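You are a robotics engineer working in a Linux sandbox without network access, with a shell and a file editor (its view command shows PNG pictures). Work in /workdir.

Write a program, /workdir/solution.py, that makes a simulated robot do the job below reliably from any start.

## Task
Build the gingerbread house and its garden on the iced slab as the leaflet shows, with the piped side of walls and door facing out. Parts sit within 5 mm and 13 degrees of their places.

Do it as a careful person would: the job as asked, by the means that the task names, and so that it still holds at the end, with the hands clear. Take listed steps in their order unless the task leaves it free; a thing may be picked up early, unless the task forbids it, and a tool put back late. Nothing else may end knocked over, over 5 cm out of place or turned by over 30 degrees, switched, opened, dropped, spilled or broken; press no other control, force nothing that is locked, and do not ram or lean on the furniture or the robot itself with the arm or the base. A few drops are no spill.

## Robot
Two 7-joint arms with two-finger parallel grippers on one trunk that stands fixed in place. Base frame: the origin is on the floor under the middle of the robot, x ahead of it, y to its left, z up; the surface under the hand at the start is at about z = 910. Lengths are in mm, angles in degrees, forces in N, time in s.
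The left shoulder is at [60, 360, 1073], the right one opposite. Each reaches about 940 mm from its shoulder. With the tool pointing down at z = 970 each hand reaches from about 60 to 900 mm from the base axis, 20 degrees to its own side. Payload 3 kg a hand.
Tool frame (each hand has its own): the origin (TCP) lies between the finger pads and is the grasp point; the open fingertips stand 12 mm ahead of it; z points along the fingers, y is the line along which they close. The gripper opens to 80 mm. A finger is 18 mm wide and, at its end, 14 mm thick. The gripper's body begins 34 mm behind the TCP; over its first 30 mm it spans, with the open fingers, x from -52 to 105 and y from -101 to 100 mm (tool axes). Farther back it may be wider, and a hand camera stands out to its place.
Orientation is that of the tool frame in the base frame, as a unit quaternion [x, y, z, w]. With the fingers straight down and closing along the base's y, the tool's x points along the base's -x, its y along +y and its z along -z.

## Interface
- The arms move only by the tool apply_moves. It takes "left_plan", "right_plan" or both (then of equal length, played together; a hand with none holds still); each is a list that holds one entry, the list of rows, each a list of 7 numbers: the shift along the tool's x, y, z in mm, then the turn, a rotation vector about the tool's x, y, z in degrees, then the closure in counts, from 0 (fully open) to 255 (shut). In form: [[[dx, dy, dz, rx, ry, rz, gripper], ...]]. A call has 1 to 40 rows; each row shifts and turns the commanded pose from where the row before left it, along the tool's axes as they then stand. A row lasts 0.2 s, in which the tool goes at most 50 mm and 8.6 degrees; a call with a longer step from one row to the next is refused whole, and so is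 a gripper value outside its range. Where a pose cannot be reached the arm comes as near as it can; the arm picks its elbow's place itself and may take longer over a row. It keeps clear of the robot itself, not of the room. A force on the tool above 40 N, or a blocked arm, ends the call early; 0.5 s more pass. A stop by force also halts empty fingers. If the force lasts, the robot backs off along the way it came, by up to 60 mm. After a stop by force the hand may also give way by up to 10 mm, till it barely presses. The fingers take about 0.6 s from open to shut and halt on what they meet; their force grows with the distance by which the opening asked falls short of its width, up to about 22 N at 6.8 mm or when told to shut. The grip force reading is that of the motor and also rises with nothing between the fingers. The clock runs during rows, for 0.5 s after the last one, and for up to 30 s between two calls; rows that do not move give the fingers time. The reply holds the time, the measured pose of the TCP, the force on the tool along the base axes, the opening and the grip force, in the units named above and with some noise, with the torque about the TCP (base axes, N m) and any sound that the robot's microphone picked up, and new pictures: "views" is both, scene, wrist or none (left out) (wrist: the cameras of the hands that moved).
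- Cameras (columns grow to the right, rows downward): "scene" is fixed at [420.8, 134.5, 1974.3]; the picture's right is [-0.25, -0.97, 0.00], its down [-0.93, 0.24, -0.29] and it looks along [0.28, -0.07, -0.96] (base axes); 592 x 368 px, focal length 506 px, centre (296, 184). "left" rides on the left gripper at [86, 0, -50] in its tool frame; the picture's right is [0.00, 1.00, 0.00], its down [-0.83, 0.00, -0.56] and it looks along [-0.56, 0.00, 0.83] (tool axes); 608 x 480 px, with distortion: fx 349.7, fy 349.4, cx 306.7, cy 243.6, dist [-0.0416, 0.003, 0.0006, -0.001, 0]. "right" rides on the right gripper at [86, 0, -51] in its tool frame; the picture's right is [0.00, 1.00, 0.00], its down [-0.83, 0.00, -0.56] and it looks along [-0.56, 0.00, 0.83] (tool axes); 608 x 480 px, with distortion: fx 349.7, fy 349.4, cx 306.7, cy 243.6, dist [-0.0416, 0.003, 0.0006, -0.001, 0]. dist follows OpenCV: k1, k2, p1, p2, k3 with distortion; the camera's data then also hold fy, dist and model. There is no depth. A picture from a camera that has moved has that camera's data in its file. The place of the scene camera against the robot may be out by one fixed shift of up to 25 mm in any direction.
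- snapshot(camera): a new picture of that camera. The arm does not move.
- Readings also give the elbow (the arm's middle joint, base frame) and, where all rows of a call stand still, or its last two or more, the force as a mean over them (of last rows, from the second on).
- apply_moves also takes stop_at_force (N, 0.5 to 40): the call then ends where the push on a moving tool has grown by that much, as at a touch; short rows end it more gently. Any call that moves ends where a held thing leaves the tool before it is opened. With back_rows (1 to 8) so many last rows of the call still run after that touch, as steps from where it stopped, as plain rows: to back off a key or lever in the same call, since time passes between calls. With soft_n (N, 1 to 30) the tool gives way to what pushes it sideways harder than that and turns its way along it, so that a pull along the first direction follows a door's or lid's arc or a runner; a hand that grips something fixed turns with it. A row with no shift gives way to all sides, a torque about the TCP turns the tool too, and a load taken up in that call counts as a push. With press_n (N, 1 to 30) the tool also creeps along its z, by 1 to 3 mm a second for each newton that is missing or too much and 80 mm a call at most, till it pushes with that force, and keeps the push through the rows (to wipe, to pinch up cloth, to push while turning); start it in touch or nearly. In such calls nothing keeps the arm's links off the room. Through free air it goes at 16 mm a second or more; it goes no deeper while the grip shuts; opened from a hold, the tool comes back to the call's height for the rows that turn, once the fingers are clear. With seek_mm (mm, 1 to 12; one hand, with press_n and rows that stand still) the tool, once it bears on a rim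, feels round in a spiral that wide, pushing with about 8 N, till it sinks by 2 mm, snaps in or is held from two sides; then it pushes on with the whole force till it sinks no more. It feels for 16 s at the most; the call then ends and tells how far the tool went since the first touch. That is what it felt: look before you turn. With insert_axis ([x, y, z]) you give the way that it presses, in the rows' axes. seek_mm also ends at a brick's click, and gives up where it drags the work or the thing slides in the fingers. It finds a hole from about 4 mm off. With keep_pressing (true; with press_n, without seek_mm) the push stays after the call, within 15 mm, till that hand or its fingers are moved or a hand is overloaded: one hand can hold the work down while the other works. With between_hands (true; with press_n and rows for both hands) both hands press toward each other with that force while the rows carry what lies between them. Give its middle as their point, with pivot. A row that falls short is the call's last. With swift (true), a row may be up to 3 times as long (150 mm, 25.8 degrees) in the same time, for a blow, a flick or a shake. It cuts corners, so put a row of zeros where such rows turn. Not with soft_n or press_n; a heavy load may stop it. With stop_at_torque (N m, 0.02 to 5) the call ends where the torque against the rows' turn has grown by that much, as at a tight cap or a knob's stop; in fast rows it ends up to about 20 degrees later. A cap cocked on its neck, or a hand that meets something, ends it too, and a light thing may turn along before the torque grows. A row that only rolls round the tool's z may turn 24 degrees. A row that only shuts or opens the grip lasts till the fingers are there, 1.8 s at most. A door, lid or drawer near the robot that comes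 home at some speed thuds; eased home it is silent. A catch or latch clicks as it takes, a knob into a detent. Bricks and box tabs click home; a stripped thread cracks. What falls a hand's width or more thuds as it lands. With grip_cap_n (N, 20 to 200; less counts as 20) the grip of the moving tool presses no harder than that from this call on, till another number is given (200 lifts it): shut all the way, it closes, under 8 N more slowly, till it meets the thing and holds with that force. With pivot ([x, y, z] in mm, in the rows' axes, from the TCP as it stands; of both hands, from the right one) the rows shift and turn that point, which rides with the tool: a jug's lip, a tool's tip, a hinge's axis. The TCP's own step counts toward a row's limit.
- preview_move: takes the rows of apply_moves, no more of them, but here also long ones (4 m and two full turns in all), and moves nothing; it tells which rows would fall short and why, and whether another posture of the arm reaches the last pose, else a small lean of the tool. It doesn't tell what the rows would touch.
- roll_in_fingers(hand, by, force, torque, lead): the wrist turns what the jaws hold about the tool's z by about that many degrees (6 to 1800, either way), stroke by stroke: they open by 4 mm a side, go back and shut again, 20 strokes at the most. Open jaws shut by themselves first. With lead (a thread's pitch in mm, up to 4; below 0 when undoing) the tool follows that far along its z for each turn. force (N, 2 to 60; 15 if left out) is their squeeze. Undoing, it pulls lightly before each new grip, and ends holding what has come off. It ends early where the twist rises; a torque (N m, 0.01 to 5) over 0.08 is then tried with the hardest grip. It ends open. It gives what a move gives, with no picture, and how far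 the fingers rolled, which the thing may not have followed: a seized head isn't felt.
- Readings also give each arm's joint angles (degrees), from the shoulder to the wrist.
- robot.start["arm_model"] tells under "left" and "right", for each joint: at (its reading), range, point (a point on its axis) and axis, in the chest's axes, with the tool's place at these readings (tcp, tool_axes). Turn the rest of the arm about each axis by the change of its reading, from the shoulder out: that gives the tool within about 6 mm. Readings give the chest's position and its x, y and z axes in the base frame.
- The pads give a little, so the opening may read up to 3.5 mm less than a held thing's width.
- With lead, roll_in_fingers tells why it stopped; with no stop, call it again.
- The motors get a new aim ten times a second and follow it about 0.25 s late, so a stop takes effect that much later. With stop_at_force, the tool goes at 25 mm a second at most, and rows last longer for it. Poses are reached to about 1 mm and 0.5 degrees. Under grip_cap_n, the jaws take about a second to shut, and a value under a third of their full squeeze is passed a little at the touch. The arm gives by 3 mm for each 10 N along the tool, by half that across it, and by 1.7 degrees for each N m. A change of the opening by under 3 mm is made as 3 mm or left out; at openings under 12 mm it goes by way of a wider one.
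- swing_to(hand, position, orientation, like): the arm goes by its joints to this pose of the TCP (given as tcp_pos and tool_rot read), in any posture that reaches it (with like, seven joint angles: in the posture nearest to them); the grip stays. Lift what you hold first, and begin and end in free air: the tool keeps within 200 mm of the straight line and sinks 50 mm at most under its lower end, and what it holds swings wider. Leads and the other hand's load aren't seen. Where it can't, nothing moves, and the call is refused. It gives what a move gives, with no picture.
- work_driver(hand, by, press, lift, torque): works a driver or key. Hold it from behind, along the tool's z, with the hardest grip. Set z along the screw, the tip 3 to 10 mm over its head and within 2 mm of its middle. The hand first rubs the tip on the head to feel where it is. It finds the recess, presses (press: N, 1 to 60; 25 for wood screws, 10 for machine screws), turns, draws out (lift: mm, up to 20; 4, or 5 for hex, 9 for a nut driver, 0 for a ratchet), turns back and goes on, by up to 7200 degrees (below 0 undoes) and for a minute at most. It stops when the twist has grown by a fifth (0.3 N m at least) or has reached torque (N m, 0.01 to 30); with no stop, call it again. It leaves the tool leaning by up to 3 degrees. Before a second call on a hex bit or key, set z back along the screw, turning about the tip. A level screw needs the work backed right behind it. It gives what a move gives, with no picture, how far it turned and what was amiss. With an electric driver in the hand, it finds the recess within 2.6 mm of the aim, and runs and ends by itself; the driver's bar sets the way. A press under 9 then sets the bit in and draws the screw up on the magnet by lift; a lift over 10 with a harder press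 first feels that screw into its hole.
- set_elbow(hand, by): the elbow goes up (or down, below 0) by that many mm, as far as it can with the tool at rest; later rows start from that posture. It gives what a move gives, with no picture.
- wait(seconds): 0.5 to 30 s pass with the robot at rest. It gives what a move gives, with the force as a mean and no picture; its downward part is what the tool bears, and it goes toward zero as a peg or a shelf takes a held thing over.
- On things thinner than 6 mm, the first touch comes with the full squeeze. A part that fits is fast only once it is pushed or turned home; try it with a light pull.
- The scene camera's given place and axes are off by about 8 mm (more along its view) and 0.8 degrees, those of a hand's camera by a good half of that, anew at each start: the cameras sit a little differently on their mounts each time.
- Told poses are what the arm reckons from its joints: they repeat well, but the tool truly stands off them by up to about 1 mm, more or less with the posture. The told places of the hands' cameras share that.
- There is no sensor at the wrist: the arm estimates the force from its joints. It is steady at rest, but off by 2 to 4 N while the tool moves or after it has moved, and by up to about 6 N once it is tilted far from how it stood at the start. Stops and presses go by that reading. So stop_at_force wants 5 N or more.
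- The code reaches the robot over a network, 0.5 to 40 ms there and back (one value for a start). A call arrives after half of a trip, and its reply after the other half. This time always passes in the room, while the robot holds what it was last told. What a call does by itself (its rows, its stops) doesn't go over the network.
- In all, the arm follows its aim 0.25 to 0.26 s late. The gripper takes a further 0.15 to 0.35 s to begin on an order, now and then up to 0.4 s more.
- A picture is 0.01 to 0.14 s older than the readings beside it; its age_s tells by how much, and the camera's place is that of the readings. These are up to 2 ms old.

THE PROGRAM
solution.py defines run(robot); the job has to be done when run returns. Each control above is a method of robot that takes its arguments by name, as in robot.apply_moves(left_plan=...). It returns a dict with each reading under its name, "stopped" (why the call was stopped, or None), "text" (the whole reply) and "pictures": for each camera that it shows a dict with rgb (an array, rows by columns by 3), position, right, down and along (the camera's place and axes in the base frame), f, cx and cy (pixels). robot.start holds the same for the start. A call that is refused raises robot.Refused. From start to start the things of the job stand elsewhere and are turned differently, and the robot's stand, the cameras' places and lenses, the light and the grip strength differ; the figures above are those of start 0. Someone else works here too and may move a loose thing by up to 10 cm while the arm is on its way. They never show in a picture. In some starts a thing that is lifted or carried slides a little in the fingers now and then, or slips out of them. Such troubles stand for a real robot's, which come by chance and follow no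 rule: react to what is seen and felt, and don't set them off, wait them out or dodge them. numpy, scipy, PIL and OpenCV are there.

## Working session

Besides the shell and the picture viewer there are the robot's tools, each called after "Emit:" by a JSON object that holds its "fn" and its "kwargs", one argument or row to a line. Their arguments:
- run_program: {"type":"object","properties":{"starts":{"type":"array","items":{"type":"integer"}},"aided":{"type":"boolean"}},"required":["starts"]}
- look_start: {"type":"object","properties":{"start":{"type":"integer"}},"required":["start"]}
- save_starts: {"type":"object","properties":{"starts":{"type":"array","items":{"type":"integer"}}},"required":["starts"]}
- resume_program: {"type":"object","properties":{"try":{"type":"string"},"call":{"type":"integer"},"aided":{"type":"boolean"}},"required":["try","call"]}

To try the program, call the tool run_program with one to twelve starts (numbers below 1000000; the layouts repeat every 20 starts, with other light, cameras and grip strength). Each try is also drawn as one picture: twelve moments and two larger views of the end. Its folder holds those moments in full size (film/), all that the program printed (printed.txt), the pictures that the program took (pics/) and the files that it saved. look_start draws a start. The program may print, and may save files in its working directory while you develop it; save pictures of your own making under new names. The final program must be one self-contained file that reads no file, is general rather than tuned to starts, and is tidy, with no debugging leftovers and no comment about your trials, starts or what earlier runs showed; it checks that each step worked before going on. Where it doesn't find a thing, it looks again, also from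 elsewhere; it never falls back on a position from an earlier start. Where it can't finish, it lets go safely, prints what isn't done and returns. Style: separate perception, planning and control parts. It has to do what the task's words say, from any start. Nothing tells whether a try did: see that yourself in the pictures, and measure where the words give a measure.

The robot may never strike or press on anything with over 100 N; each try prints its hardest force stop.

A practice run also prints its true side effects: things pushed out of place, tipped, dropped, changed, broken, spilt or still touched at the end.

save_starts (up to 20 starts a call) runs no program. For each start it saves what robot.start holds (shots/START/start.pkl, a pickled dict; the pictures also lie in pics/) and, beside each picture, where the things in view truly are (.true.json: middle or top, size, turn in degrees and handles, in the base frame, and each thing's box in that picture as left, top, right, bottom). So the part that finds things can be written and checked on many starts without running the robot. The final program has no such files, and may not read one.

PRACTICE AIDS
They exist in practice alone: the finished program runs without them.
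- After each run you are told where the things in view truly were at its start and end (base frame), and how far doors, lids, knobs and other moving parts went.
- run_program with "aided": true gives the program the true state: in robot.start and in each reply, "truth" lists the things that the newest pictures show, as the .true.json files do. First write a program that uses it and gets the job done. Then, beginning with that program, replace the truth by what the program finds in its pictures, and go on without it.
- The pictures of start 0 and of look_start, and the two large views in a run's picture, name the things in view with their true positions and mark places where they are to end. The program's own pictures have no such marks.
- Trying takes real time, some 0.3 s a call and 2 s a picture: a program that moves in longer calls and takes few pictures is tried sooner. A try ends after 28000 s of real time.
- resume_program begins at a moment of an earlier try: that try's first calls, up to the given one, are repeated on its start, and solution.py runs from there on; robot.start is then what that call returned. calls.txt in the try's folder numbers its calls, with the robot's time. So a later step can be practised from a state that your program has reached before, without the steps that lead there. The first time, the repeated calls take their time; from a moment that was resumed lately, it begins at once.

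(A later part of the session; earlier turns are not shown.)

```bash
cd /workdir; cat src/g_job.py
```

```text
# --------------------------------------------------------------------------------------------
# Control: taking, carrying and setting in parts, and sliding the slab and the rack
# --------------------------------------------------------------------------------------------


def persist(what, attempts, step, *arguments):
    """Does a step, again after each setback. Returns whether it worked in the end."""
    for _ in range(attempts):
        try:
            step(*arguments)
            return True
        except Setback as setback:
            print(f"Setback ({what}): {setback}.")
    return False


class Carry:
    """One part on its way as a plan's holds have it: in one hand, or passed on to the other."""

    def __init__(self, finder, part, plan):
        self.finder, self.rig, self.world, self.part = finder, finder.rig, finder.world, part
        self.source, *self.handover, self.target = plan
        self.arm, self.grip = self.source.arm, self.source.grip

    @property
    def in_hand(self):
        """The part's pose in the tool frame. A gumdrop's slight tilt is left out, as it drops onto its foot anyway."""
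        planned, local = inverse(self.grip.pose), self.part.local
        slight = self.part.kind in GUMDROP_KINDS.values() and angle_between(planned[:3, 2], local[:3, 2]) < 12
        return placed_at(local[:3, 3], planned) if slight else local

    def measure(self, doubt=0.4):
        return self.finder.measure(self.part, self.grip, self.arm, self.rig.other(self.arm), doubt)

    def find_in_hand(self):
        if not self.measure(3.0):
            raise Setback("it is not seen in the fingers")

    def still_held(self):
        """Whether the part is still in the fingers; if it has slipped out, it is taken to lie below them."""
        part = self.part
        if part.carrier is self.arm.hand and not self.arm.holds(self.grip.width):
            part.put_on(None)
            part.pose = shift(z=TABLE + 25 - part.middle[2]) @ part.pose
        return part.carrier is self.arm.hand

    def close_on(self, hold):
        """Comes in along the fingers to a hold and closes them on the part."""
        part, arm = self.part, hold.arm
        arm.set_opening(hold.gap)
        arm.follow([hold.tool @ shift(z=-35)], 12)
        if arm.feel_way(hold.tool, 5) > 3:
            arm.back_off()
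            raise Setback("the fingers met something on their way to it")
        arm.set_opening(part.opening)
        if not arm.holds(hold.grip.width, FIRM):
            self.abandon(hold)
        self.arm, self.grip = arm, hold.grip
        part.carrier, part.local = arm.hand, inverse(hold.grip.pose)

    def abandon(self, hold):
        """Gives up a grip that does not hold. A soft part is gripped a little tighter from then on."""
        self.part.opening = max(self.part.kind.opening - 1, 0)
        self.let_go(hold)
        raise Setback("the fingers find no hold on it")

    def pick(self, shots):
        """Takes the part, which the pictures show, and lifts it clear."""
        part, arm, hold = self.part, self.arm, self.source
        on_part = inverse(part.pose) @ hold.part
        self.rig.make_way(arm, hold.tool)
        self.finder.confirm(part, shots, self.rig.look_from(arm, hold.tool @ shift(z=-STANDOFF)))
        hold.part = part.pose @ on_part
        self.close_on(hold)
        arm.follow([shift(z=HOVER) @ hold.tool], 5)
        if not arm.holds(hold.grip.width, FIRM):
            arm.feel_way(hold.tool, 4)
            self.abandon(hold)
        if self.handover:
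            self.pass_on(*self.handover)

    def pass_on(self, give, take):
        """Hands the part over to the other hand; both arms then draw apart."""
        rig, part = self.rig, self.part
        rig.withdraw(take.arm)
        rig.travel(give.arm, give.tool)
        rig.travel(take.arm, take.tool @ shift(z=-2 * STANDOFF))
        take.arm.set_opening(take.gap)
        self.find_in_hand()
        take.arm.follow([part.pose @ take.grip.pose @ shift(z=-STANDOFF)], 12)
        self.measure()
        take.part = part.pose
        self.close_on(take)
        self.let_go(give)
        give.arm.back_off()
        rig.withdraw(give.arm)
        rig.stand_by(take.arm)

    def let_go(self, hold):
        """Opens the fingers, at first only so far that the part can come to rest between them, and draws them back."""
        for gap in (min(hold.grip.width + 5, hold.gap), hold.gap):
            hold.arm.set_opening(gap)
        if self.part.carrier is hold.arm.hand:
            self.part.put_on(None)
        hold.arm.back_off()

    def set_down(self, hold):
        """Lowers the part to a pose, or till it meets something, and lets go."""
        tool = hold.part @ inverse(self.in_hand)
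        self.rig.travel(self.arm, shift(z=HOVER) @ tool)
        self.arm.feel_way(tool, 4)
        self.let_go(hold)

    def put_back(self):
        """Sets the part down where it came from, or on a free spot if it has changed hands."""
        if self.still_held():
            spots = (parking_for(self.world, self.part, rest) for rest in self.part.kind.rests[::-1])
            holds = filter(None, (spot.best_hold(self.arm, self.grip, 100) for spot in spots))
            self.set_down(self.source if self.arm is self.source.arm else next(holds, self.target))


class Insertion(Carry):
    """A carry to a part's seat, guided by the holder's camera and the other hand's."""

    def __init__(self, finder, part, plan):
        super().__init__(finder, part, plan)
        self.watcher = self.rig.other(self.target.arm)
        self.goal = inverse(self.world.slab.pose) @ self.target.part

    def tool_for(self, offset):
        """The tool's pose that holds the part at an offset from its goal on the slab."""
        return self.world.slab.pose @ shift(*offset) @ self.goal @ inverse(self.in_hand)

    def watching_pose(self, hover):
        """Where the other camera best sees the part go in, clear of the holder's way to a point over the seat."""
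        rig, part = self.rig, self.part
        tools = [self.tool_for(stage) for stage in part.stages]
        sights = [(Thing(part.name, part.shape, part.colours, tool @ part.local),
                   [*self.world.scene(part), Thing("hand", self.arm.hand.shape, pose=tool)],
                   (tool @ CAMERA_IN_TOOL)[:3, 3]) for tool in tools]
        path = np.concatenate([rig.path_to(self.arm, self.tool_for(hover))[::-3], tools])
        views = rig.viewpoints(self.watcher, sights[-1][0].middle, (230, 280, 340), path)
        return views.best_for(sights, self.watcher.pose)

    def approach(self):
        """Posts the other camera, checks the slab with it, and takes the part over its seat."""
        rig, hover = self.rig, self.part.stages[0] + HOVER * UP
        for _ in range(3):
            try:
                post = self.watching_pose(hover)
            except Setback:
                rig.stand_by(self.arm)
                post = self.watching_pose(hover)
            if self.finder.follow_slab([rig.look_from(self.watcher, post)]) < 10:
                rig.travel(self.arm, self.tool_for(hover))
                rig.travel(self.watcher, post)
                return
        raise Setback("the slab does not stay in one place")

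    def line_up(self, offset):
        """Brings the part exactly to an offset from its goal, as both cameras see it."""
        around = Surroundings(self.world, self.part, self.part.pose[None])
        for tolerance in (2.5, 5, 8, 12):
            if around.room(self.tool_for((0, 0, 0)), self.target.gap) < -1:
                raise Setback("it has slid so far in the fingers that the hand has no room")
            tool = self.tool_for(offset)
            self.arm.settle(tool, self.part.local[:3, 3])
            self.measure()
            if stride(tool, self.tool_for(offset)) < tolerance:
                self.arm.settle(self.tool_for(offset), self.part.local[:3, 3])
                return
        raise Setback("it does not hold still in the fingers")

    def lower(self):
        """Takes the part over its seat and down into it, till it bears lightly on it."""
        part, arm = self.part, self.arm
        if not self.still_held():
            return
        self.approach()
        self.find_in_hand()
        for stage, onward in itertools.pairwise([*part.stages, -UP]):
            self.line_up(stage)
            if arm.feel_way(self.tool_for(onward)) > 4:
                break
        self.measure()
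        distance, angle = misfit(part, self.world.slab.pose @ self.goal)
        if distance > 3 or np.radians(angle) * part.shape.radius > 6:
            arm.follow([shift(z=HOVER) @ arm.pose], 5)
            raise Setback(f"it stopped {distance:.0f} mm and {angle:.0f} degrees from its place")

    def set_in(self):
        part = self.part
        lowered = persist(f"lowering the {part.name}", 2, self.lower)
        if not self.still_held():
            raise Setback("it slipped out of the fingers")
        if not lowered:
            raise Setback("it does not go in as it is held")
        self.let_go(self.target)
        part.pose = self.world.slab.pose @ part.seat
        if not self.finder.in_place(part, [self.rig.shot(self.watcher), self.rig.look_from(self.arm, self.arm.pose)]):
            raise Setback("it is not seen in its place after it was let go")


class Slider:
    """Slides the slab or the rack over the table with the left hand, and keeps count of how far."""

    def __init__(self, finder, tray):
        self.finder, self.rig, self.world, self.tray = finder, finder.rig, finder.world, tray
        self.arm, self.moved = self.rig.left, np.zeros(3)

    def relocate(self, move):
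        """Finds the tray again after it was meant to slide by a move."""
        tray, before = self.tray, self.tray.middle
        tray.pose = shift(*move) @ tray.pose
        self.finder.refind(tray, self.arm)
        self.moved += tray.middle - before

    def draw_near(self, farthest, reach, handle):
        """Draws the tray, under two fingertips on a handle point, till its farthest point is within reach."""
        tray, arm = self.tray, self.arm
        for _ in range(3):
            others = [thing for thing in self.world.scene(tray) if thing.carrier is not tray]
            move = plan_draw(tray, arm.shoulder, farthest, reach, others)
            if np.linalg.norm(move) < 15:
                return
            tool = tray.pose @ shift(*handle) @ DOWN @ shift(z=-FINGERTIP)
            self.rig.make_way(arm, shift(*move) @ tool)
            self.rig.look_from(arm, shift(z=HOVER) @ tool)
            arm.press(shift(z=-4) @ tool)
            arm.play(paced([arm.pose, shift(*move + 6 * unit(move)) @ arm.pose], 6))
            arm.play(paced([arm.pose, shift(z=HOVER + 10) @ arm.pose], 10))
            self.relocate(move)

    def push_back(self):
        """Pushes the slab by its front edge to near where it stood."""
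        slab, arm = self.tray, self.arm
        for _ in range(3):
            if np.linalg.norm(self.moved) < 35:
                return
            move = 20 * unit(self.moved) - self.moved
            tool = slab.pose @ shift(-166.5, 0, -12) @ turn(y=160) @ shift(9, 0, -FINGERTIP)
            ahead = slab.pose[:3, 0]
            self.rig.look_from(arm, shift(*-15 * ahead) @ tool)
            arm.play(paced([arm.pose, tool, shift(*move) @ tool], 4), stop_at_force=25)
            arm.play(paced([arm.pose, shift(*-20 * ahead) @ arm.pose], 6))
            self.relocate(move)
        raise Setback("it does not slide")


# --------------------------------------------------------------------------------------------
# The job
# --------------------------------------------------------------------------------------------


class Builder:
    """Carries out the leaflet's steps in their order, and tries again where one does not work."""

    def __init__(self, robot):
        self.world = world = World()
        self.rig = Rig(robot, world)
        self.finder = Finder(self.rig)
        self.slab, self.rack = Slider(self.finder, world.slab), Slider(self.finder, world.rack)
        self.mishap = False

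    def steps(self):
        parts = self.world.parts
        loose = [part for part in parts if part.home is None]
        return [("look round", self.finder.survey),
                *[(f"find the {part.name}", self.finder.locate, part) for part in loose],
                *[(f"ready the {part.name}", self.ready, part) for part in loose],
                ("draw the slab near", self.slab.draw_near, (42, 0, 0), 765, (-128, 0, 0)),
                ("draw the rack near", self.rack.draw_near, (0, 0, 0), 780, (-215, -135, 8)),
                *[(f"set in the {part.name}", self.add, part) for part in parts],
                ("check all parts", self.review, parts)]

    def build(self):
        steps = self.steps()
        while steps and persist(steps[0][0], 6, *steps[0][1:]):
            steps.pop(0)
        clearing_up = [("push the slab back", self.slab.push_back),
                       *[(f"take the {arm.side} hand away", self.rig.withdraw, arm) for arm in self.rig.arms]]
        steps += [step for step in clearing_up if not persist(step[0], 3, *step[1:])]
        print("Not done: " + "; ".join(step[0] for step in steps) + "." if steps else "The house and its garden stand.")

    @contextlib.contextmanager
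    def holding(self, carry, shots):
        """Picks a part up, and puts it back if it is still in the hand afterwards."""
        try:
            carry.pick(shots)
            yield
        finally:
            persist(f"put the {carry.part.name} back", 3, carry.put_back)

    def plan(self, part, target):
        """The holds that take a part to a target: with one hand if that is possible, else with both."""
        source, spot = source_of(self.world, part), apply(self.world.slab.pose, (-200, 0, 100))
        return (plan_transfer(self.rig.arms, source, target)
                or plan_handover(self.rig.arms, source, target, spot, self.rig.heights(22)))

    def rearrange(self, part, shots, beside_slab=False):
        """Makes a part easier to take: sets it down on a free spot, or else drags it into the open."""
        rests = [rest for rest in part.kind.rests if resting_height(part.shape, rest) < 15]
        plan = next(filter(None, (self.plan(part, parking_for(self.world, part, rest, beside_slab)) for rest in rests)), None)
        if plan:
            carry = Carry(self.finder, part, plan)
            with self.holding(carry, shots):
                carry.set_down(carry.target)
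        else:
            self.drag(part, shots)

    def drag(self, part, shots):
        """Drags a part under the shut fingertips, which bear only very lightly on a soft one."""
        plan = plan_drag(self.rig.arms, self.world, part)
        if not plan:
            raise Setback("no hand can take it as it lies")
        arm, tool, move = plan
        self.rig.make_way(arm, shift(*move) @ tool)
        self.finder.confirm(part, shots, self.rig.look_from(arm, shift(z=STANDOFF) @ tool))
        arm.set_opening(0)
        arm.follow([shift(z=10) @ tool], 10)
        arm.feel_way(shift(z=-1.2 if part.opening else -3) @ tool)
        part.put_on(None)
        part.pose = shift(*move) @ part.pose
        arm.play(paced([arm.pose, shift(*move) @ arm.pose], 6), stop_at_force=15)
        arm.follow([shift(z=30) @ arm.pose], 10)

    def ready(self, part):
        """Sees to it that a loose part is out of the slab's way and, if it is a gumdrop, on its foot."""
        for _ in range(3):
            upright = part.known and (part.kind is WAFERS or part.pose[2, 2] > 0.9)
            if upright and not in_slabs_way(self.world, apply(part.pose, part.shape.corners)):
                return
            self.rearrange(part, self.finder.locate(part), beside_slab=True)
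            self.finder.locate(part)
        raise Setback("it does not come to rest as wanted")

    def add(self, part):
        """Sets in the next part. After a mishap with it, those that stood already are checked first."""
        earlier = self.world.parts[:self.world.parts.index(part)]
        if self.mishap and earlier:
            self.finder.locate(part)
            self.review(earlier)
        self.mishap = True
        self.install(part)
        self.mishap = False

    def install(self, part):
        """Brings a part to its seat from wherever it is, in several goes if it lies awkwardly."""
        slab = self.world.slab
        for _ in range(3):
            shots = self.finder.locate(part)
            if seated(part, slab):
                part.put_on(slab)
                return
            plan = self.plan(part, seat_of(self.world, part))
            if plan:
                insertion = Insertion(self.finder, part, plan)
                with self.holding(insertion, shots):
                    insertion.set_in()
                return
            self.rearrange(part, shots)
        raise Setback("no hand can take it to its place")

    def review(self, parts):
        """Looks at the work from all round, and sets in again those of some parts that are out of place."""
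        slab = self.world.slab
        shots = [self.rig.look_at(arm, slab.middle + 20 * UP, 280, *side)
                 for arm in self.rig.arms for side in ((-50, 50), (0, 45), (50, 50))]
        self.finder.follow_slab(shots)
        for part in [part for part in parts if not (part.known and self.finder.in_place(part, shots))]:
            self.install(part)


def run(robot):
    Builder(robot).build()
```

```bash
cd /workdir; ls runs | tail -12; cat w/dbg.py; cat w/sum.sh w/lg.sh w/v.py; cat runs/019_start102/printed.txt | head -60
```

```text
014_start61
014_start66
015_start60
015_start85
015_start87
016_start101
016_start106
017_start107
017_start111
018_start107
019_start102
019_start113


# ---- debugging aids
import pickle as _pk, time as _time, traceback as _tb
np.set_printoptions(precision=2, suppress=True, linewidth=200)
_N = dict(call=0, shot=0, truth={}, part=None)
_F = open('log.txt', 'w')
def _log(*a): _F.write(' '.join([f"[{_N['call']} {_time.process_time():.0f}s]", *map(str, a)]) + '\n'); _F.flush()
_print = print
_P = []
class _Stop(Exception): pass
LIMIT, RESUME, DROPS, UNTIL, SKIP, TRIES = 9, None, {}, None, (), 4
def print(*a):
    _log('PRINT', *a); _P.append(a[0])
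    if len(_P) > LIMIT: raise _Stop()
class _Spy:
    def __init__(s, r): s.r = r; s.start = r.start; s.Refused = r.Refused; s.last = r.start
    def __getattr__(s, n):
        def f(**k):
            _N['call'] += 1
            rep = getattr(s.r, n)(**k)
            if rep.get('truth'): _N['truth'] = rep['truth']
            if n != 'snapshot':
                s.last = rep
                t = [l[:260] for l in rep.get('text', '').split('\n') if l and not l.startswith(('left_', 'right_', 'chest', 't:', 'left joints allow', 'right joints allow', 'stops so far', 'truth'))]
                if t: _log('   TEXT', t)
            return rep
        return f
_rig_init = Rig.__init__
def _ri(s, robot, world): _rig_init(s, _Spy(robot), world); _N['rig'] = s
Rig.__init__ = _ri
_shot = Rig.shot
def _sh(s, arm, picture=None):
    picture = picture or s.robot.snapshot(camera=arm.side)["pictures"][arm.side]
    shot = _shot(s, arm, picture); _N['shot'] += 1; shot.n = _N['shot']
    w = s.world
    _pk.dump(dict(jpg=cv2.imencode('.jpg', np.asarray(picture['rgb']), [cv2.IMWRITE_JPEG_QUALITY, 97, cv2.IMWRITE_JPEG_SAMPLING_FACTOR, cv2.IMWRITE_JPEG_SAMPLING_FACTOR_444])[1],
        picture={k: v for k, v in picture.items() if k != 'rgb'}, side=arm.side, call=_N['call'], truth=_N['truth'],
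        hands=[(a.gap, a.pose) for a in s.arms], mounts=[(a.camera.mount.value, a.camera.gains) for a in s.arms],
        world={t.name: (t.pose, t.carrier.name if t.carrier else None) for t in w.scene() + [w.backdrop] if t.known}), open(f's{shot.n:03d}.pkl', 'wb'))
    return shot
Rig.shot = _sh
_fit = fit
def fit(unknowns, shots, scene, *a, **k):
    r = _fit(unknowns, shots, scene, *a, **k)
    if not _N.get('quiet'): _log('  fit', [getattr(s, 'n', 0) for s in shots], *[f'{u.thing.name} ' + '+'.join(f'{sum(m.matched for m in u.matches if m.shot is s)}/{sum(m.expected for m in u.matches if m.shot is s)}' for s in shots) + f' d{u.offset.value}' for u in unknowns])
    else: _N['quiet'].append(f'{unknowns[0].matched}/{unknowns[0].expected}')
    return r
def _true(part):
    T = _N['truth']; T = T.get('things', []) if isinstance(T, dict) else T
    T = [t for t in T if 'centre' in t and part.name.split()[-1] in t['name']]
    if not T or not part.known: return ''
    t = min(T, key=lambda t: np.linalg.norm(t['centre'] - part.middle))
    return f"belief-truth {part.middle - t['centre']} size {t.get('size')}"
def _wrap(cls, name, after=None, before=None):
    f = getattr(cls, name)
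    def g(s, *a, **k):
        if before: before(s, *a, **k)
        r = f(s, *a, **k)
        if after: after(s, r, *a, **k)
        return r
    setattr(cls, name, g)
def _q(s, r, part, shots, guesses):
    q = _N.pop('quiet'); _log('  recognise', [x.n for x in shots], part.name, f'{r:.2f}', *q[1:], part.middle, 'x', part.pose[:3, 0], 'z', part.pose[:3, 2], _true(part))
_wrap(Finder, 'recognise', _q, lambda s, *a: _N.__setitem__('quiet', ['']))
_wrap(Carry, 'measure', lambda s, r, *a: _log('  measured', untwist(inverse(s.world.slab.pose @ s.goal) @ s.part.pose) if hasattr(s, 'goal') else '', 'in hand', untwist(s.part.local @ s.grip.pose), _true(s.part)))
_wrap(Finder, 'in_place', lambda s, r, part, shots: _log('  IN PLACE', part.name, r, np.array(misfit(part, s.world.slab.pose @ part.seat)), apply(part.local, part.shape.middle) - apply(part.seat, part.shape.middle), _true(part)))
_wrap(Arm, 'feel_way', lambda s, r, *a, **k: _log('  feel', s.side, f'short {r:.1f}', s.force))
_wrap(Arm, 'play', lambda s, r, poses, **k: _M.write(f"{_N['call']} {s.side} {len(poses)} {untwist(inverse(poses[-1]) @ s.pose) if poses else None} {s.pose[:3, 3]} {s.force} {s.gap} {s.rig.robot.last[s.side + '_finger_force']} {s.joints.round().astype(int)} {str(r)[:30] if r else ''}\n"))
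_M = open('moves.txt', 'w', buffering=1)
_wrap(Arm, 'press', lambda s, r, *a, **k: _log('  press', s.side, s.force, s.pose[:3, 3]))
_wrap(Arm, 'set_opening', lambda s, r, gap: gap != 80 and _log('  opening', s.side, gap, s.gap, s.rig.robot.last[s.side + '_finger_force']))
_wrap(Builder, 'plan', lambda s, t, part, target: _log('  plan', part.name, *([f'| {h.arm.side} g{h.grip.cost:.1f} c{h.cost:.1f} gap{h.gap} at{h.grip.pose[:3, 3]} z{h.tool[:3, 2]}' for h in t] if t else ['NONE'])))
_wrap(Arm, 'holds', lambda s, r, *a: (not r or s.squeeze < 5) and _log('  holds', s.side, r, a, s.gap, s.squeeze))
_wrap(Slider, 'relocate', lambda s, r, move: _log('  slid', s.tray.name, move, s.moved, heading(s.tray.pose[:3, 0])))
_persist = persist
def _things(w): return [w.slab, w.rack, w.board, w.backdrop, *w.parts]
def _save(what):
    b = _N['builder']; _N['step'] = _N.get('step', 0) + 1
    _pk.dump(dict(what=what, call=_N['call'], shot=_N['shot'], world={t.name: (t.local, t.carrier.name if t.carrier else None) for t in _things(b.world)},
        arms=[(a.camera.mount.value, a.camera.gains, a.closure) for a in b.rig.arms], moved=b.slab.moved, mishap=b.mishap,
        start={k: b.rig.robot.start[k] for k in ('arm_model', 'chest position')}), open(f"st{_N['call']:04d}.pkl", 'wb'))
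def persist(what, attempts, step, *a):
    if attempts < 6: return _persist(what, attempts, step, *a)
    if UNTIL and UNTIL in what: raise _Stop()
    if any(k in what for k in SKIP): return True
    def logged(*a): _log('=====', what); _save(what); step(*a)
    if not _persist(what, TRIES, logged, *a): print('FAILED', what); _N['builder'].mishap = False
    return True
_binit, _steps = Builder.__init__, Builder.steps
def _bi(s, robot):
    _N['builder'] = s
    if not RESUME: return _binit(s, robot)
    d = _N['resumed'] = _pk.load(open('/workdir/runs/' + RESUME, 'rb'))
    for k, v in d['start'].items(): robot.start.setdefault(k, v)
    _binit(s, robot); _N['call'], _N['shot'] = d['call'], d['shot']; names = {t.name: t for t in _things(s.world)}
    for n, (p, c) in d['world'].items(): names[n].local, names[n].carrier = p, names.get(c)
    for a, (m, g, c) in zip(s.rig.arms, d['arms']): a.camera.mount.value, a.camera.gains, a.closure = m, g, c
    s.slab.moved, s.mishap, s.rig.lowest = d['moved'], d['mishap'], TABLE + 50
def _st(s):
    steps = _steps(s)
    return steps[[x[0] for x in steps].index(_N['resumed']['what']):] if RESUME else steps
Builder.__init__, Builder.steps = _bi, _st
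_travel = Rig.travel
def _tr(s, arm, target):
    load = s.world.load(arm.hand)
    if load and load[0].name in DROPS:
        path = s.path_to(arm, target); far = np.linalg.norm((path - path[0])[:, :2, 3], axis=1)
        s.make_way(arm, path); arm.follow(path[:max(3, np.searchsorted(far, min(DROPS.pop(load[0].name), far[-1])))], 24)
        _log('  DROP at', load[0].middle); arm.set_opening(80)
        raise Setback('forced drop')
    _travel(s, arm, target)
Rig.travel = _tr
_run = run
def run(robot):
    try: _run(robot)
    except _Stop: pass
    except Exception: _log(_tb.format_exc()); _print(_tb.format_exc()[-600:])
    _print(len(_P), 'prints;', *[p for p in _P if p.startswith('FAILED')], _P[-1:])
    _log('END', _N['rig'].robot.last.get('t'))
#!/bin/bash
# sum.sh run : steps with trouble
grep -E "PRINT|IN PLACE.*False|END|DROP|slid|heard|Trace|Error" /workdir/runs/$1/log.txt | sed 's/ size .*//; s/  */ /g' | cut -c1-${W:-200}
#!/bin/bash
# lg.sh run from to [grep -v pattern]
sed -n "/=====.*$2/,/=====.*$3/p" /workdir/runs/$1/log.txt | sed 's/ size .*//; s/  */ /g; s/-0\. /0 /g; s/ 0\. / 0 /g' | grep -Ev "${4:-XXXX}" | cut -c1-${W:-180}
"v.py RUN part n1 n2 ... [-h half] : crops round a part in saved shots"
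from ds import *
a=sys.argv[1:];h=70
if '-h' in a: i=a.index('-h');h=int(a[i+1]);del a[i:i+2]
r=Run(a[0]);ims=[]
for n in a[2:]:
    n,_,m=n.partition(':');w=r.world(int(m or n));p=[t for t in [*w.parts,w.slab,w.rack,w.board] if t.name==a[1]][0]
    ims.append(cv2.resize(crop(r.shot(int(n)),p.middle,h,3,[p]),(400,400),interpolation=cv2.INTER_AREA))
tile(ims,min(len(ims),4),'/workdir/pics/v.png')
10 prints; FAILED FAILED ['FAILED']
```

```bash
cd /workdir; cut -d' ' -f1 w/mc0.txt | sort | uniq -c; grep -v '^ok' w/mc0.txt; cat w/mc.py
```

```text
      9 LOOP
     17 STUCK
    334 ok
LOOP 00_00_0 plain gable [ 55 130   4] z67 x157 ([-30   0]) ([30  0]) ([-30   0]) ([30  0]) ([30  0]) 46s
STUCK 00_04_0 chimney [ -48 -365    9] z90 x132 1s
LOOP 00_12_0 green gumdrop [131 -70  -8] z92 x168 ([-15 -26]) ([15 26]) ([-15 -26]) ([  0 -60]) ([-26 -15]) 83s
STUCK 00_16_0 left stick [-138   50    5] z90 x105 4s
STUCK 01_01_0 star gable [ 90 267  26] z62 x152 5s
STUCK 03_16_0 left stick [-102  -94    5] z90 x135 2s
STUCK 04_01_0 star gable [-35 312  39] z71 x29 5s
STUCK 05_08_0 wafer roll [ 14 -62   6] z90 x75 22s
LOOP 06_05_0 door [-57 149   7] z0 x90 ([30  0]) ([30  0]) ([30  0]) ([30  0]) ([100   0]) park:lH2.9 87s
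STUCK 06_16_0 left stick [-101  -57    5] z90 x165 2s
STUCK 07_03_0 right side wall [  0 -15   4] z90 x180 10s
LOOP 07_09_0 green tree [-86 139  -2] z99 x36 ([30  0]) ([30  0]) ([30  0]) ([30  0]) ([30  0]) 48s
LOOP 09_07_0 left roof panel [ 50 -71  58] z90 x138 ([130 -75]) ([30  0]) ([30  0]) ([-26  15]) ([-30   0]) 130s
LOOP 10_10_0 white tree [-15 169   1] z103 x51 ([30  0]) ([30  0]) ([30  0]) ([30  0]) ([30  0]) 44s
LOOP 11_00_0 plain gable [ 57 131   3] z68 x158 ([-150    0]) ([-60   0]) ([30  0]) ([-30   0]) ([30  0]) 58s
LOOP 11_07_0 left roof panel [  40 -142    7] z90 x90 ([30  0]) ([30  0]) ([-26 -15]) ([30  0]) ([-26  15]) 147s
STUCK 12_06_0 right roof panel [  4 -55  58] z78 x134 ([-30   0]) 40s
STUCK 13_01_0 star gable [ 58 307   5] z90 x180 5s
STUCK 13_02_0 left side wall [ 0 15  4] z90 x180 12s
STUCK 14_02_0 left side wall [ 0 14  4] z90 x180 7s
STUCK 14_10_0 white tree [-118  135    1] z83 x27 ([-30   0]) 10s
LOOP 18_00_0 plain gable [116 295  -2] z105 x164 ([ 15 -26]) ([  0 -30]) ([  0 -30]) ([  0 -30]) ([30  0]) 50s
STUCK 18_03_0 right side wall [-68 267  21] z54 x36 7s
STUCK 18_06_0 right roof panel [  18 -144    4] z142 x90 21s
STUCK 18_10_0 white tree [-20 138  17] z91 x91 5s
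STUCK 19_16_0 left stick [ -62 -137  -13] z90 x75 3s
"mc.py gen seed n : drops with MuJoCo -> drops/*.pkl ;  mc.py plan files : the recovery logic on them"
from t14 import *
import mujoco,os
def physics(w,part,vel=(0,0,0),spin=(0,0,0),T=2.5):
    assets=[];bodies=[]
    def geoms(t,pose):
        out=''
        for c,k in itertools.compress(t.shape.pieces,t.shape.solid):
            if c=='dark' or np.linalg.norm(apply(t.pose,k).mean(0)-part.middle)>420: continue
            n=f'm{len(assets)}';assets.append(f'<mesh name="{n}" vertex="{" ".join(f"{x/1000:.6f}" for x in apply(pose,k).ravel())}"/>')
            out+=f'<geom type="mesh" mesh="{n}"/>'
        return out
    static=''.join(geoms(t,t.pose) for t in w.scene(part))
    q=Rotation.from_matrix(part.pose[:3,:3]).as_quat()[[3,0,1,2]]
    xml=f'''<mujoco><option timestep="0.0005" cone="elliptic" integrator="implicitfast"/><default><geom friction="0.6 0.002 0.0003" condim="6" solref="0.004 0.7" density="900"/></default>
    <worldbody><geom type="plane" size="3 3 1" pos="0 0 0.91"/>{static}<body pos="{' '.join(map(str,part.pose[:3,3]/1000))}" quat="{' '.join(map(str,q))}"><freejoint/>{geoms(part,np.eye(4))}</body></worldbody><asset>{''.join(assets)}</asset></mujoco>'''
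    m=mujoco.MjModel.from_xml_string(xml);d=mujoco.MjData(m);d.qvel[:3]=np.array(vel)/1000;d.qvel[3:]=spin
    for k in range(int(T/.05)):
        mujoco.mj_step(m,d,100)
        if k>5 and np.abs(d.qvel).max()<.003: break
    P=shift(*d.qpos[:3]*1000);P[:3,:3]=Rotation.from_quat(d.qpos[[4,5,6,3]]).as_matrix();return P
def dump(w): return {t.name:(t.local,t.carrier.name if t.carrier else None) for t in [w.slab,w.rack,w.board,w.backdrop,*w.parts]}
def undump(d):
    w=World();names={t.name:t for t in [w.slab,w.rack,w.board,w.backdrop,*w.parts]}
    for n,(p,c) in d.items(): names[n].local,names[n].carrier=p,names.get(c)
    return w
def gen(i,n):
    rng=np.random.default_rng(i);w,arms=world_true(i);wf=w.parts[8]
    for p in w.parts[11:14]:
        p.forget()
        for _ in range(500):
            pose=settled(p,shift(rng.uniform(500,880),rng.uniform(-520,-60)+w.slab.middle[1],1000),[w.board])
            if clearance(p,pose,w.scene(p))>2.5 and clearance(p,pose,[t for t in w.scene(p) if t is not w.board])>15 and not in_slabs_way(w,apply(pose,p.shape.corners)) and pose[1,3]>-540: break
        p.pose=pose
    if in_slabs_way(w,apply(wf.pose,wf.shape.corners)):
        wf.pose=shift(z=-1)@plan(w,arms,wf,parking_for(w,wf,wf.kind.rests[0],True))[-1].part
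    drawn(w,arms,[])
    for k,p in enumerate(w.parts):
        pl=plan(w,arms,p,seat_of(w,p))
        if pl and len(pl)==2:
            a,b=pl;home=p.carrier,p.local
            pts=np.vstack([hand_points(a.grip.width),apply(inverse(a.grip.pose),p.shape.cloud)])
            path=route(a.arm.shoulder,shift(z=HOVER)@a.tool,shift(*(p.stages[0]+HOVER*UP))@b.tool,pts,HeightMap(w.scene(p)+[w.backdrop],14,TABLE+50))
            s=np.r_[0,np.cumsum([stride(x,y) for x,y in itertools.pairwise(path)])]
            for j in range(n):
                m=min(np.searchsorted(s,rng.uniform(40,s[-1])),len(path)-2);v=unit((path[m+1]-path[m])[:3,3])*100
                p.carrier=None;p.pose=path[m]@inverse(a.grip.pose);h=p.middle
                p.pose=physics(w,p,v,rng.normal(0,.7,3))
                pickle.dump(dict(i=i,k=k,world=dump(w),start=h),open(f'drops/{i:02d}_{k:02d}_{j}.pkl','wb'))
        elif not pl: print('no plan',i,p.name)
        p.carrier=w.slab;p.local=p.seat
class Mock:
    def __getattr__(s,n): return lambda *a,**k: None
def recover(f,verbose=False):
    d=pickle.load(open(f,'rb'));w=undump(d['world']);p=w.parts[d['k']];o=[];t=time.time()
    arms=[]
    for s in('left','right'):
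        a=Mock();a.side=s;a.shoulder=np.array([60,360 if s=='left' else -360,1073.]);a.pose=np.eye(4);a.hand=Thing('hand',hand_shape(80),pose=np.eye(4));arms.append(a)
    b=Builder.__new__(Builder);b.world=w;b.rig=Mock();b.rig.arms=arms;b.rig.heights=lambda m:HeightMap(w.scene()+[w.backdrop],m,TABLE+50);b.rig.world=w
    b.finder=Mock();b.finder.world=w;b.finder.rig=b.rig;last={q:q.pose for q in w.parts}
    def locate(q):
        if not np.allclose(last[q],q.pose) and q.carrier is None:
            o.append(f'({q.name.split()[-1] if q is not p else ""}{(q.middle-apply(last[q],q.shape.middle))[:2].round().astype(int)})')
            q.pose=last[q]=physics(w,q)
        return [1]
    b.finder.locate=locate
    def set_in(s): o.append('in:'+show([s.source,*s.handover,s.target]));s.part.carrier,s.part.local=w.slab,s.part.seat
    def set_down(s,h): o.append('park:'+show([s.source,*s.handover,s.target]));s.part.carrier,s.part.local=None,h.part
    Carry.pick=Carry.put_back=lambda *a:None;Insertion.set_in=set_in;Carry.set_down=set_down
    where=apply(inverse(w.slab.pose),p.middle).round().astype(int);tilt=angle_between(p.pose[:3,2],UP),angle_between(p.pose[:3,0],UP)
    res='LOOP'
    for _ in range(2):
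        try: b.install(p);res='ok';break
        except Setback as e:
            if 'as it lies' in str(e): res='STUCK';break
    print(res,os.path.basename(f)[:-4],p.name,where,f'z{tilt[0]:.0f} x{tilt[1]:.0f}',*o,f'{time.time()-t:.0f}s',flush=True)
if __name__=='__main__':
    if sys.argv[1]=='gen':
        os.makedirs('drops',exist_ok=True)
        for i in sys.argv[3:]: gen(int(i),int(sys.argv[2]))
    else:
        for f in sys.argv[2:]: recover(f if '/' in f else f'drops/{f}.pkl')
```

```bash
cd /workdir; W=200 w/lg.sh 019_start102 "ready the wafer" "draw the slab" "  fit " | head -90; ls runs/019_start102 | grep -v pkl
```

```text
[49 58s] ===== ready the wafer roll
[55 61s] recognise [27, 28, 29] wafer roll 0.94 455/482 455/482 455/482 376/466 374/464 447/477 411/530 374/468 [ 627.53 -153.22 934.86] x [ 0.09 -0.13 -0.99] z [ 0.81 0.59 0 ] belief-truth [-0.47 0.7
[55 62s] plan wafer roll | right g1.5 c0.3 gap31 at[-7.5 0 56. ] z[0 0 -1.] | right g1.5 c0.0 gap31 at[-7.5 0 56. ] z[ 0 0. -1.]
[57 62s] fit [27, 28, 29, 30] wafer roll 162/167+119/133+175/183+113/126 d[-0.01 0.06 0.15 -0.46 -0.27 -0.01]
[59 62s] opening right 31 32.1 0.0
[61 62s] feel right short 0.7 [ 0.2 0.8 -0.1]
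[63 62s] opening right 12.3 11.9 0.0
[67 62s] holds right False (13, 0.5) 11.9 0.0
[69 62s] opening right 18 18.1 0.1
[71 62s] opening right 31 31.1 0.2
[72 62s] PRINT Setback (ready the wafer roll): the fingers find no hold on it.
[72 62s] ===== ready the wafer roll
[79 65s] recognise [31, 32, 33] wafer roll 0.92 115/477 127/542 186/465 339/516 369/491 372/493 340/519 442/479 370/491 369/465 [ 632.72 -160.21 933.77] x [ 0.09 -0.13 -0.99] z [ 0.81 0.59 0 ] belief-
[79 66s] plan wafer roll | right g1.8 c0.1 gap31 at[-9. 0 56.] z[0 0 -1.] | right g1.8 c0.0 gap31 at[-9. 0 56.] z[ 0 0. -1.]
[81 67s] fit [31, 32, 33, 34] wafer roll 152/161+120/135+174/181+122/131 d[-0.06 0.06 0.11 -0.88 -0.61 -0.02]
[83 67s] opening right 31 31.3 0.1
[85 67s] feel right short 0.4 [-1.1 1.2 1.4]
[87 67s] opening right 11.3 11.6 0.0
[91 67s] holds right False (13, 0.5) 11.6 0.1
[93 67s] opening right 18 17.6 0.0
[95 67s] opening right 31 30.5 0.0
[96 67s] PRINT Setback (ready the wafer roll): the fingers find no hold on it.
[96 67s] ===== ready the wafer roll
[103 69s] recognise [35, 36, 37] wafer roll 0.72 345/471 367/509 327/477 239/506 374/516 245/506 344/493 259/471 [ 632.98 -160.48 933.54] x [-0.03 0.04 -1. ] z [0.81 0.59 0 ] belief-truth [-0.02 -0.48
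[103 77s] recognise [35, 36, 37] wafer roll 0.84 404/480 334/502 388/478 391/478 263/548 327/504 378/478 14/127 277/486 275/527 249/462 [ 632.83 -160.41 934. ] x [ 0.02 -0.02 -1. ] z [0.81 0.59 0 ] be
[103 77s] plan wafer roll | right g1.8 c0.0 gap31 at[-9. 0 56.] z[ 0 0. -1.] | right g1.8 c0.0 gap31 at[-9. 0 56.] z[ 0 0. -1.]
[105 78s] fit [35, 36, 37, 38] wafer roll 97/159+86/136+114/180+79/127 d[ 0.49 -0.23 -0.92 -0.69 -0.89 -0.17]
[107 78s] opening right 31 32.4 0.0
[109 78s] feel right short 1.1 [-1.8 0.5 1.6]
[111 78s] opening right 11.3 11.3 0.1
[115 78s] holds right False (13, 0.5) 11.3 0.1
[117 78s] opening right 18 18.4 0.0
[119 78s] opening right 31 31.3 0.0
[120 78s] PRINT Setback (ready the wafer roll): the fingers find no hold on it.
[120 78s] ===== ready the wafer roll
[127 81s] recognise [39, 40, 41] wafer roll 0.72 313/484 310/471 339/469 235/521 269/531 254/461 302/521 293/490 [ 633.02 -160.61 933.43] x [-0.06 0.08 -1. ] z [0.8 0.6 0 ] belief-truth [ 0.02 0.39 -0
[127 88s] recognise [39, 40, 41] wafer roll 0.87 349/503 302/517 389/478 372/509 397/477 377/475 409/471 374/479 20/127 256/504 257/462 [ 632.7 -160.41 934.45] x [ 0.52 -0.71 0.48] z [0.81 0.59 0.01] 
[127 89s] plan wafer roll | right g1.5 c0.6 gap31 at[-7.5 0 56. ] z[ 0.01 0 -1. ] | right g1.5 c0.0 gap31 at[-7.5 0 56. ] z[ 0 0. -1.]
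[129 89s] fit [39, 40, 41, 42] wafer roll 110/160+113/136+98/182+69/127 d[ 0.41 -0.19 -1.05 12.28 9.02 0.06]
[131 89s] opening right 31 31.6 0.1
[133 89s] TEXT ["stopped in row 8 (right hand): the force on the tool changed by as much as was asked; the commanded pose now lies on the row's line, as far along as the tool got"]
[133 89s] feel right short 7.1 [-0.7 3. 0.5]
[134 89s] PRINT Setback (ready the wafer roll): the fingers met something on their way to it.
[134 89s] PRINT FAILED ready the wafer roll
[134 89s] ===== ready the red gumdrop
[141 91s] recognise [43, 44, 45] red gumdrop 0.92 127/139 127/138 125/135 127/142 66/136 71/149 67/133 87/149 65/137 [ 580.73 -444.52 920.31] x [ 0 0.03 -1. ] z [-0.99 0.11 0 ] 
[141 92s] plan red gumdrop | right g4.7 c1.2 gap39 at[ 7.79 0 14.5 ] z[ 0.49 -0.05 -0.87] | right g4.7 c0.4 gap39 at[ 7.79 0 14.5 ] z[-0.66 -0.38 -0.64]
[143 92s] fit [43, 44, 45, 46] red gumdrop 44/47+49/49+40/49+47/47 d[ 0.23 -0.04 -0.13 -0.33 -1.56 0.09]
[145 92s] opening right 39 40.2 0.0
[147 92s] feel right short 0.9 [-0.7 -0.9 0.3]
[149 92s] opening right 18.5 20.0 7.5
[154 92s] feel right short 0.7 [-0.8 2.8 -1.4]
[156 92s] opening right 26 26.2 0.1
[158 92s] opening right 39 39.2 0.0
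[168 93s] recognise [47, 48, 49] red gumdrop 0.95 157/166 133/145 137/140 142/146 58/134 114/127 67/139 71/144 114/128 [ 431.77 -238.36 923.15] x [0.89 0.45 0.04] z [-0.04 -0.01 1. ] 
[174 95s] recognise [50, 51, 52] red gumdrop 0.99 140/141 150/153 152/154 149/150 64/134 71/138 111/126 66/141 111/126 [ 432.08 -238.39 922.66] x [ 0.92 0.39 -0.01] z [0.01 0.02 1. ] 
[174 96s] plan red gumdrop | right g1.7 c0.0 gap39 at[ 2.39 0 16.58] z[-0.33 -0.13 -0.94] | right g1.7 c0.0 gap39 at[ 2.39 0 16.58] z[-0.33 0.09 -0.94]
[176 96s] fit [50, 51, 52, 53] red gumdrop 47/47+47/47+61/62+44/45 d[-0.15 0.04 0.37 0.57 -1.07 -0.92]
[178 96s] opening right 39 40.2 0.0
[180 96s] feel right short 0.9 [ 1. 2.9 -2. ]
[182 96s] opening right 18.5 20.0 7.2
[187 96s] feel right short 0.7 [0.9 3.5 1.9]
[189 96s] opening right 26 25.9 0.1
[191 96s] opening right 39 38.9 0.0
[199 97s] recognise [54, 55, 56] red gumdrop 0.91 131/145 144/168 136/150 129/141 93/130 56/135 54/134 76/145 104/137 [ 640.44 -390.5 934.26] x [ 0.97 -0.23 -0.01] z [ 0.01 0 1. ] 
[199 97s] ===== ready the green gumdrop
[199 97s] ===== ready the yellow gumdrop
[205 99s] recognise [57, 58, 59] yellow gumdrop 0.90 129/142 119/132 124/138 136/151 67/135 67/149 60/145 59/136 54/136 [ 638.64 -211.03 919.87] x [-0.02 -0.01 -1. ] z [-0.01 1. -0.01] 
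[205 100s] plan yellow gumdrop | right g4.7 c4.3 gap28 at[ 7.79 0 14.5 ] z[ 0 -0.51 -0.86] | right g4.7 c1.8 gap39 at[ 7.79 0 14.5 ] z[ 0.32 0.56 -0.77]
[207 100s] fit [57, 58, 59, 60] yellow gumdrop 48/48+35/46+48/49+48/48 d[-0.01 -0.07 -0.13 0.36 1.01 -0.55]
[209 100s] opening right 28 28.1 0.1
[211 100s] feel right short 0.6 [-1.2 1.4 2.1]
[213 100s] opening right 18.5 20.2 7.7
[218 101s] feel right short 0.2 [-1.5 2.5 0.4]
[220 101s] opening right 26 26.2 0.1
[222 101s] opening right 39 39.4 0.0
[230 102s] recognise [61, 62, 63] yellow gumdrop 0.98 135/141 77/138 147/150 103/118 140/143 83/145 51/133 51/138 108/119 [ 626.65 -305.68 934.16] x [-0.54 -0.84 0.01] z [0. 0.01 1. ] 
[230 102s] ===== draw the slab near
calls.txt
film
film.png
log.txt
moves.txt
pics
printed.txt
solution.py
```

```bash
cd /workdir; cat w/ds.py; grep -h "wafer" runs/*/log.txt | grep -E "plan wafer" | head -30
```

```text
"loads the shots that dbg.py saved in a run folder"
from lib import *
def world_of(d):
    w=World();names={t.name:t for t in [w.slab,w.rack,w.board,w.backdrop,*w.parts]}
    for n,(p,c) in d['world'].items(): names[n].local=p
    for n,(p,c) in d['world'].items():
        if c in names: names[n].put_on(names[c])
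    return w
class Run:
        s.d={int(f[-7:-4]):f for f in glob.glob(f'/workdir/runs/{path}/s[0-9]*.pkl')}
        s.cams={'left':Camera(),'right':Camera()}
        s.last=s.raw(max(s.d))
        for c,(m,g) in zip(s.cams.values(),s.last['mounts']): c.mount.value=m;c.gains=g
    def raw(s,n): return pickle.load(open(s.d[n],'rb'))
    def world(s,n=None): return world_of(s.last if n is None else s.raw(n))
    def shot(s,n):
        d=s.raw(n);p=dict(d['picture']);p['rgb']=cv2.imdecode(d['jpg'],1)
        sh=Shot(p,s.cams[d['side']],[Thing('hand',hand_shape(round(g)),pose=q) for g,q in d['hands']]);sh.n=n
        return sh
def crop(shot,point,h=60,scale=3,things=(),img=None):
    im=np.uint8(shot.rgb[:,:,::-1]) if img is None else np.uint8(np.dstack([img]*3)*255)
    im=cv2.resize(im,None,fx=scale,fy=scale,interpolation=cv2.INTER_CUBIC)
    for t in things:
        for c in t.colours:
            l,_=outline(t,c,[],shot.pose[:3,3])
            for p in shot.project(apply(t.pose,l)): cv2.circle(im,tuple(np.int32((p+.5)*scale)),1,(255,0,255),-1)
    c=np.int32(shot.project(np.array(point,float))*scale);H=h*scale
    im=cv2.copyMakeBorder(im,H,H,H,H,0);c=np.clip(c,0,[im.shape[1]-2*H,im.shape[0]-2*H])
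    return cv2.rotate(im[c[1]:c[1]+2*H,c[0]:c[0]+2*H],cv2.ROTATE_180)
def recal(st):
    r=Run(f'008_start{st}');m,P=pickle.load(open('recal.pkl','rb'))[st]
    for k,c in r.cams.items(): c.mount.value=m[k]
    w=r.world();w.slab.pose=P
    return r,w
def plan_view(shot,frame,xr,yr,z,s=3,shape=None):
    a=np.arange(yr[1],yr[0],-1/s);b=np.arange(xr[1],xr[0],-1/s);A,B=np.meshgrid(a,b)
    uv=shot.project(apply(frame,np.dstack([B,A,A*0+z]))).astype('f4')
    im=np.uint8(np.clip(cv2.remap(shot.rgb,uv[...,0],uv[...,1],cv2.INTER_CUBIC),0,255))[:,:,::-1].copy()
    for v in range(int(yr[0])//20*20+20,int(yr[1]),20): x=int((yr[1]-v)*s);cv2.putText(im,str(v),(x-10,im.shape[0]-12),0,.35,(255,0,0));cv2.line(im,(x,im.shape[0]-8),(x,im.shape[0]),(255,0,0))
    for v in range(int(xr[0])//20*20+20,int(xr[1]),20): y=int((xr[1]-v)*s);cv2.putText(im,str(v),(9,y+3),0,.35,(255,0,0));cv2.line(im,(0,y),(8,y),(255,0,0))
    if shape:
        for c,p in shape.pieces:
            cv2.polylines(im,[cv2.convexHull(np.int32(np.c_[(yr[1]-p[:,1])*s,(xr[1]-p[:,0])*s]))],True,(0,255,0),1)
    return im
def refit_tray(w,tray,shots):
    parts=w.load(tray);pieces=[(c,apply(p.local,k)) for p in parts for c,k in p.shape.pieces]
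    t=Thing('t',Shape(tray.shape.pieces+pieces),('brown','green'),tray.pose);u=Unknown(t,[10,10,.5,0,0,4]);fit([u],shots,[],(8,4,3,2));tray.pose=t.pose
    t.colours=('wood','brown','green');u2=Unknown(t,[.01]*6);fit([u2],shots,[],(4,2));return u,u2
def state_world(run,call):
    d=pickle.load(open(f'/workdir/runs/{run}/st{call:04d}.pkl','rb'));w=World();names={t.name:t for t in [w.slab,w.rack,w.board,w.backdrop,*w.parts]}
    for n,(p,c) in d['world'].items(): names[n].local,names[n].carrier=p,names.get(c)
    return w
class FA:
    def __init__(s,side): s.side=side;s.shoulder=np.array([60,360 if side=='left' else -360,1073.])
ARMS=[FA('left'),FA('right')]
def show(plan): return [f'{h.arm.side} g{h.grip.cost:.1f} c{h.cost:.1f} gap{h.gap} {h.part[:3,3]} z{h.tool[:3,2]}' for h in plan] if plan else None
[621 163s]   plan wafer roll right [1.5  0.27 0.  ] 31 31 [-7.5  0.  56. ] [-0.02  0.71 -0.71]
[635 166s]   plan wafer roll right [1.5  0.26 0.  ] 31 31 [-7.5  0.  56. ] [-0.02  0.71 -0.71]
[649 169s]   plan wafer roll right [1.5  0.19 0.  ] 31 31 [-7.5  0.  56. ] [-0.02  0.71 -0.71]
[663 172s]   plan wafer roll right [1.5  0.16 0.  ] 31 31 [-7.5  0.  56. ] [-0.02  0.71 -0.71]
[677 176s]   plan wafer roll right [1.5  0.22 0.  ] 31 31 [-7.5  0.  56. ] [-0.02  0.71 -0.71]
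[691 179s]   plan wafer roll right [1.5  0.18 0.  ] 31 31 [-7.5  0.  56. ] [-0.02  0.71 -0.71]
[31 65s]   plan wafer roll right [1.5  0.15 0.  ] 31 31 [-7.5  0.  56. ] [ 0.  0. -1.]
[46 76s]   plan wafer roll NONE
[52 87s]   plan wafer roll NONE
[58 98s]   plan wafer roll NONE
[417 252s]   plan wafer roll NONE
[417 261s]   plan wafer roll NONE
[423 276s]   plan wafer roll NONE
[423 285s]   plan wafer roll NONE
[429 300s]   plan wafer roll NONE
[429 309s]   plan wafer roll NONE
[435 325s]   plan wafer roll NONE
[435 334s]   plan wafer roll NONE
[31 62s]   plan wafer roll right [1.8  0.24 0.  ] 31 31 [-7.5  0.  44. ] [ 0.  0. -1.]
[46 71s]   plan wafer roll NONE
[52 79s]   plan wafer roll NONE
[58 87s]   plan wafer roll NONE
[844 415s]   plan wafer roll NONE
[844 421s]   plan wafer roll NONE
[850 432s]   plan wafer roll NONE
[850 439s]   plan wafer roll NONE
[856 449s]   plan wafer roll NONE
[856 455s]   plan wafer roll NONE
[862 465s]   plan wafer roll NONE
[862 471s]   plan wafer roll NONE
```

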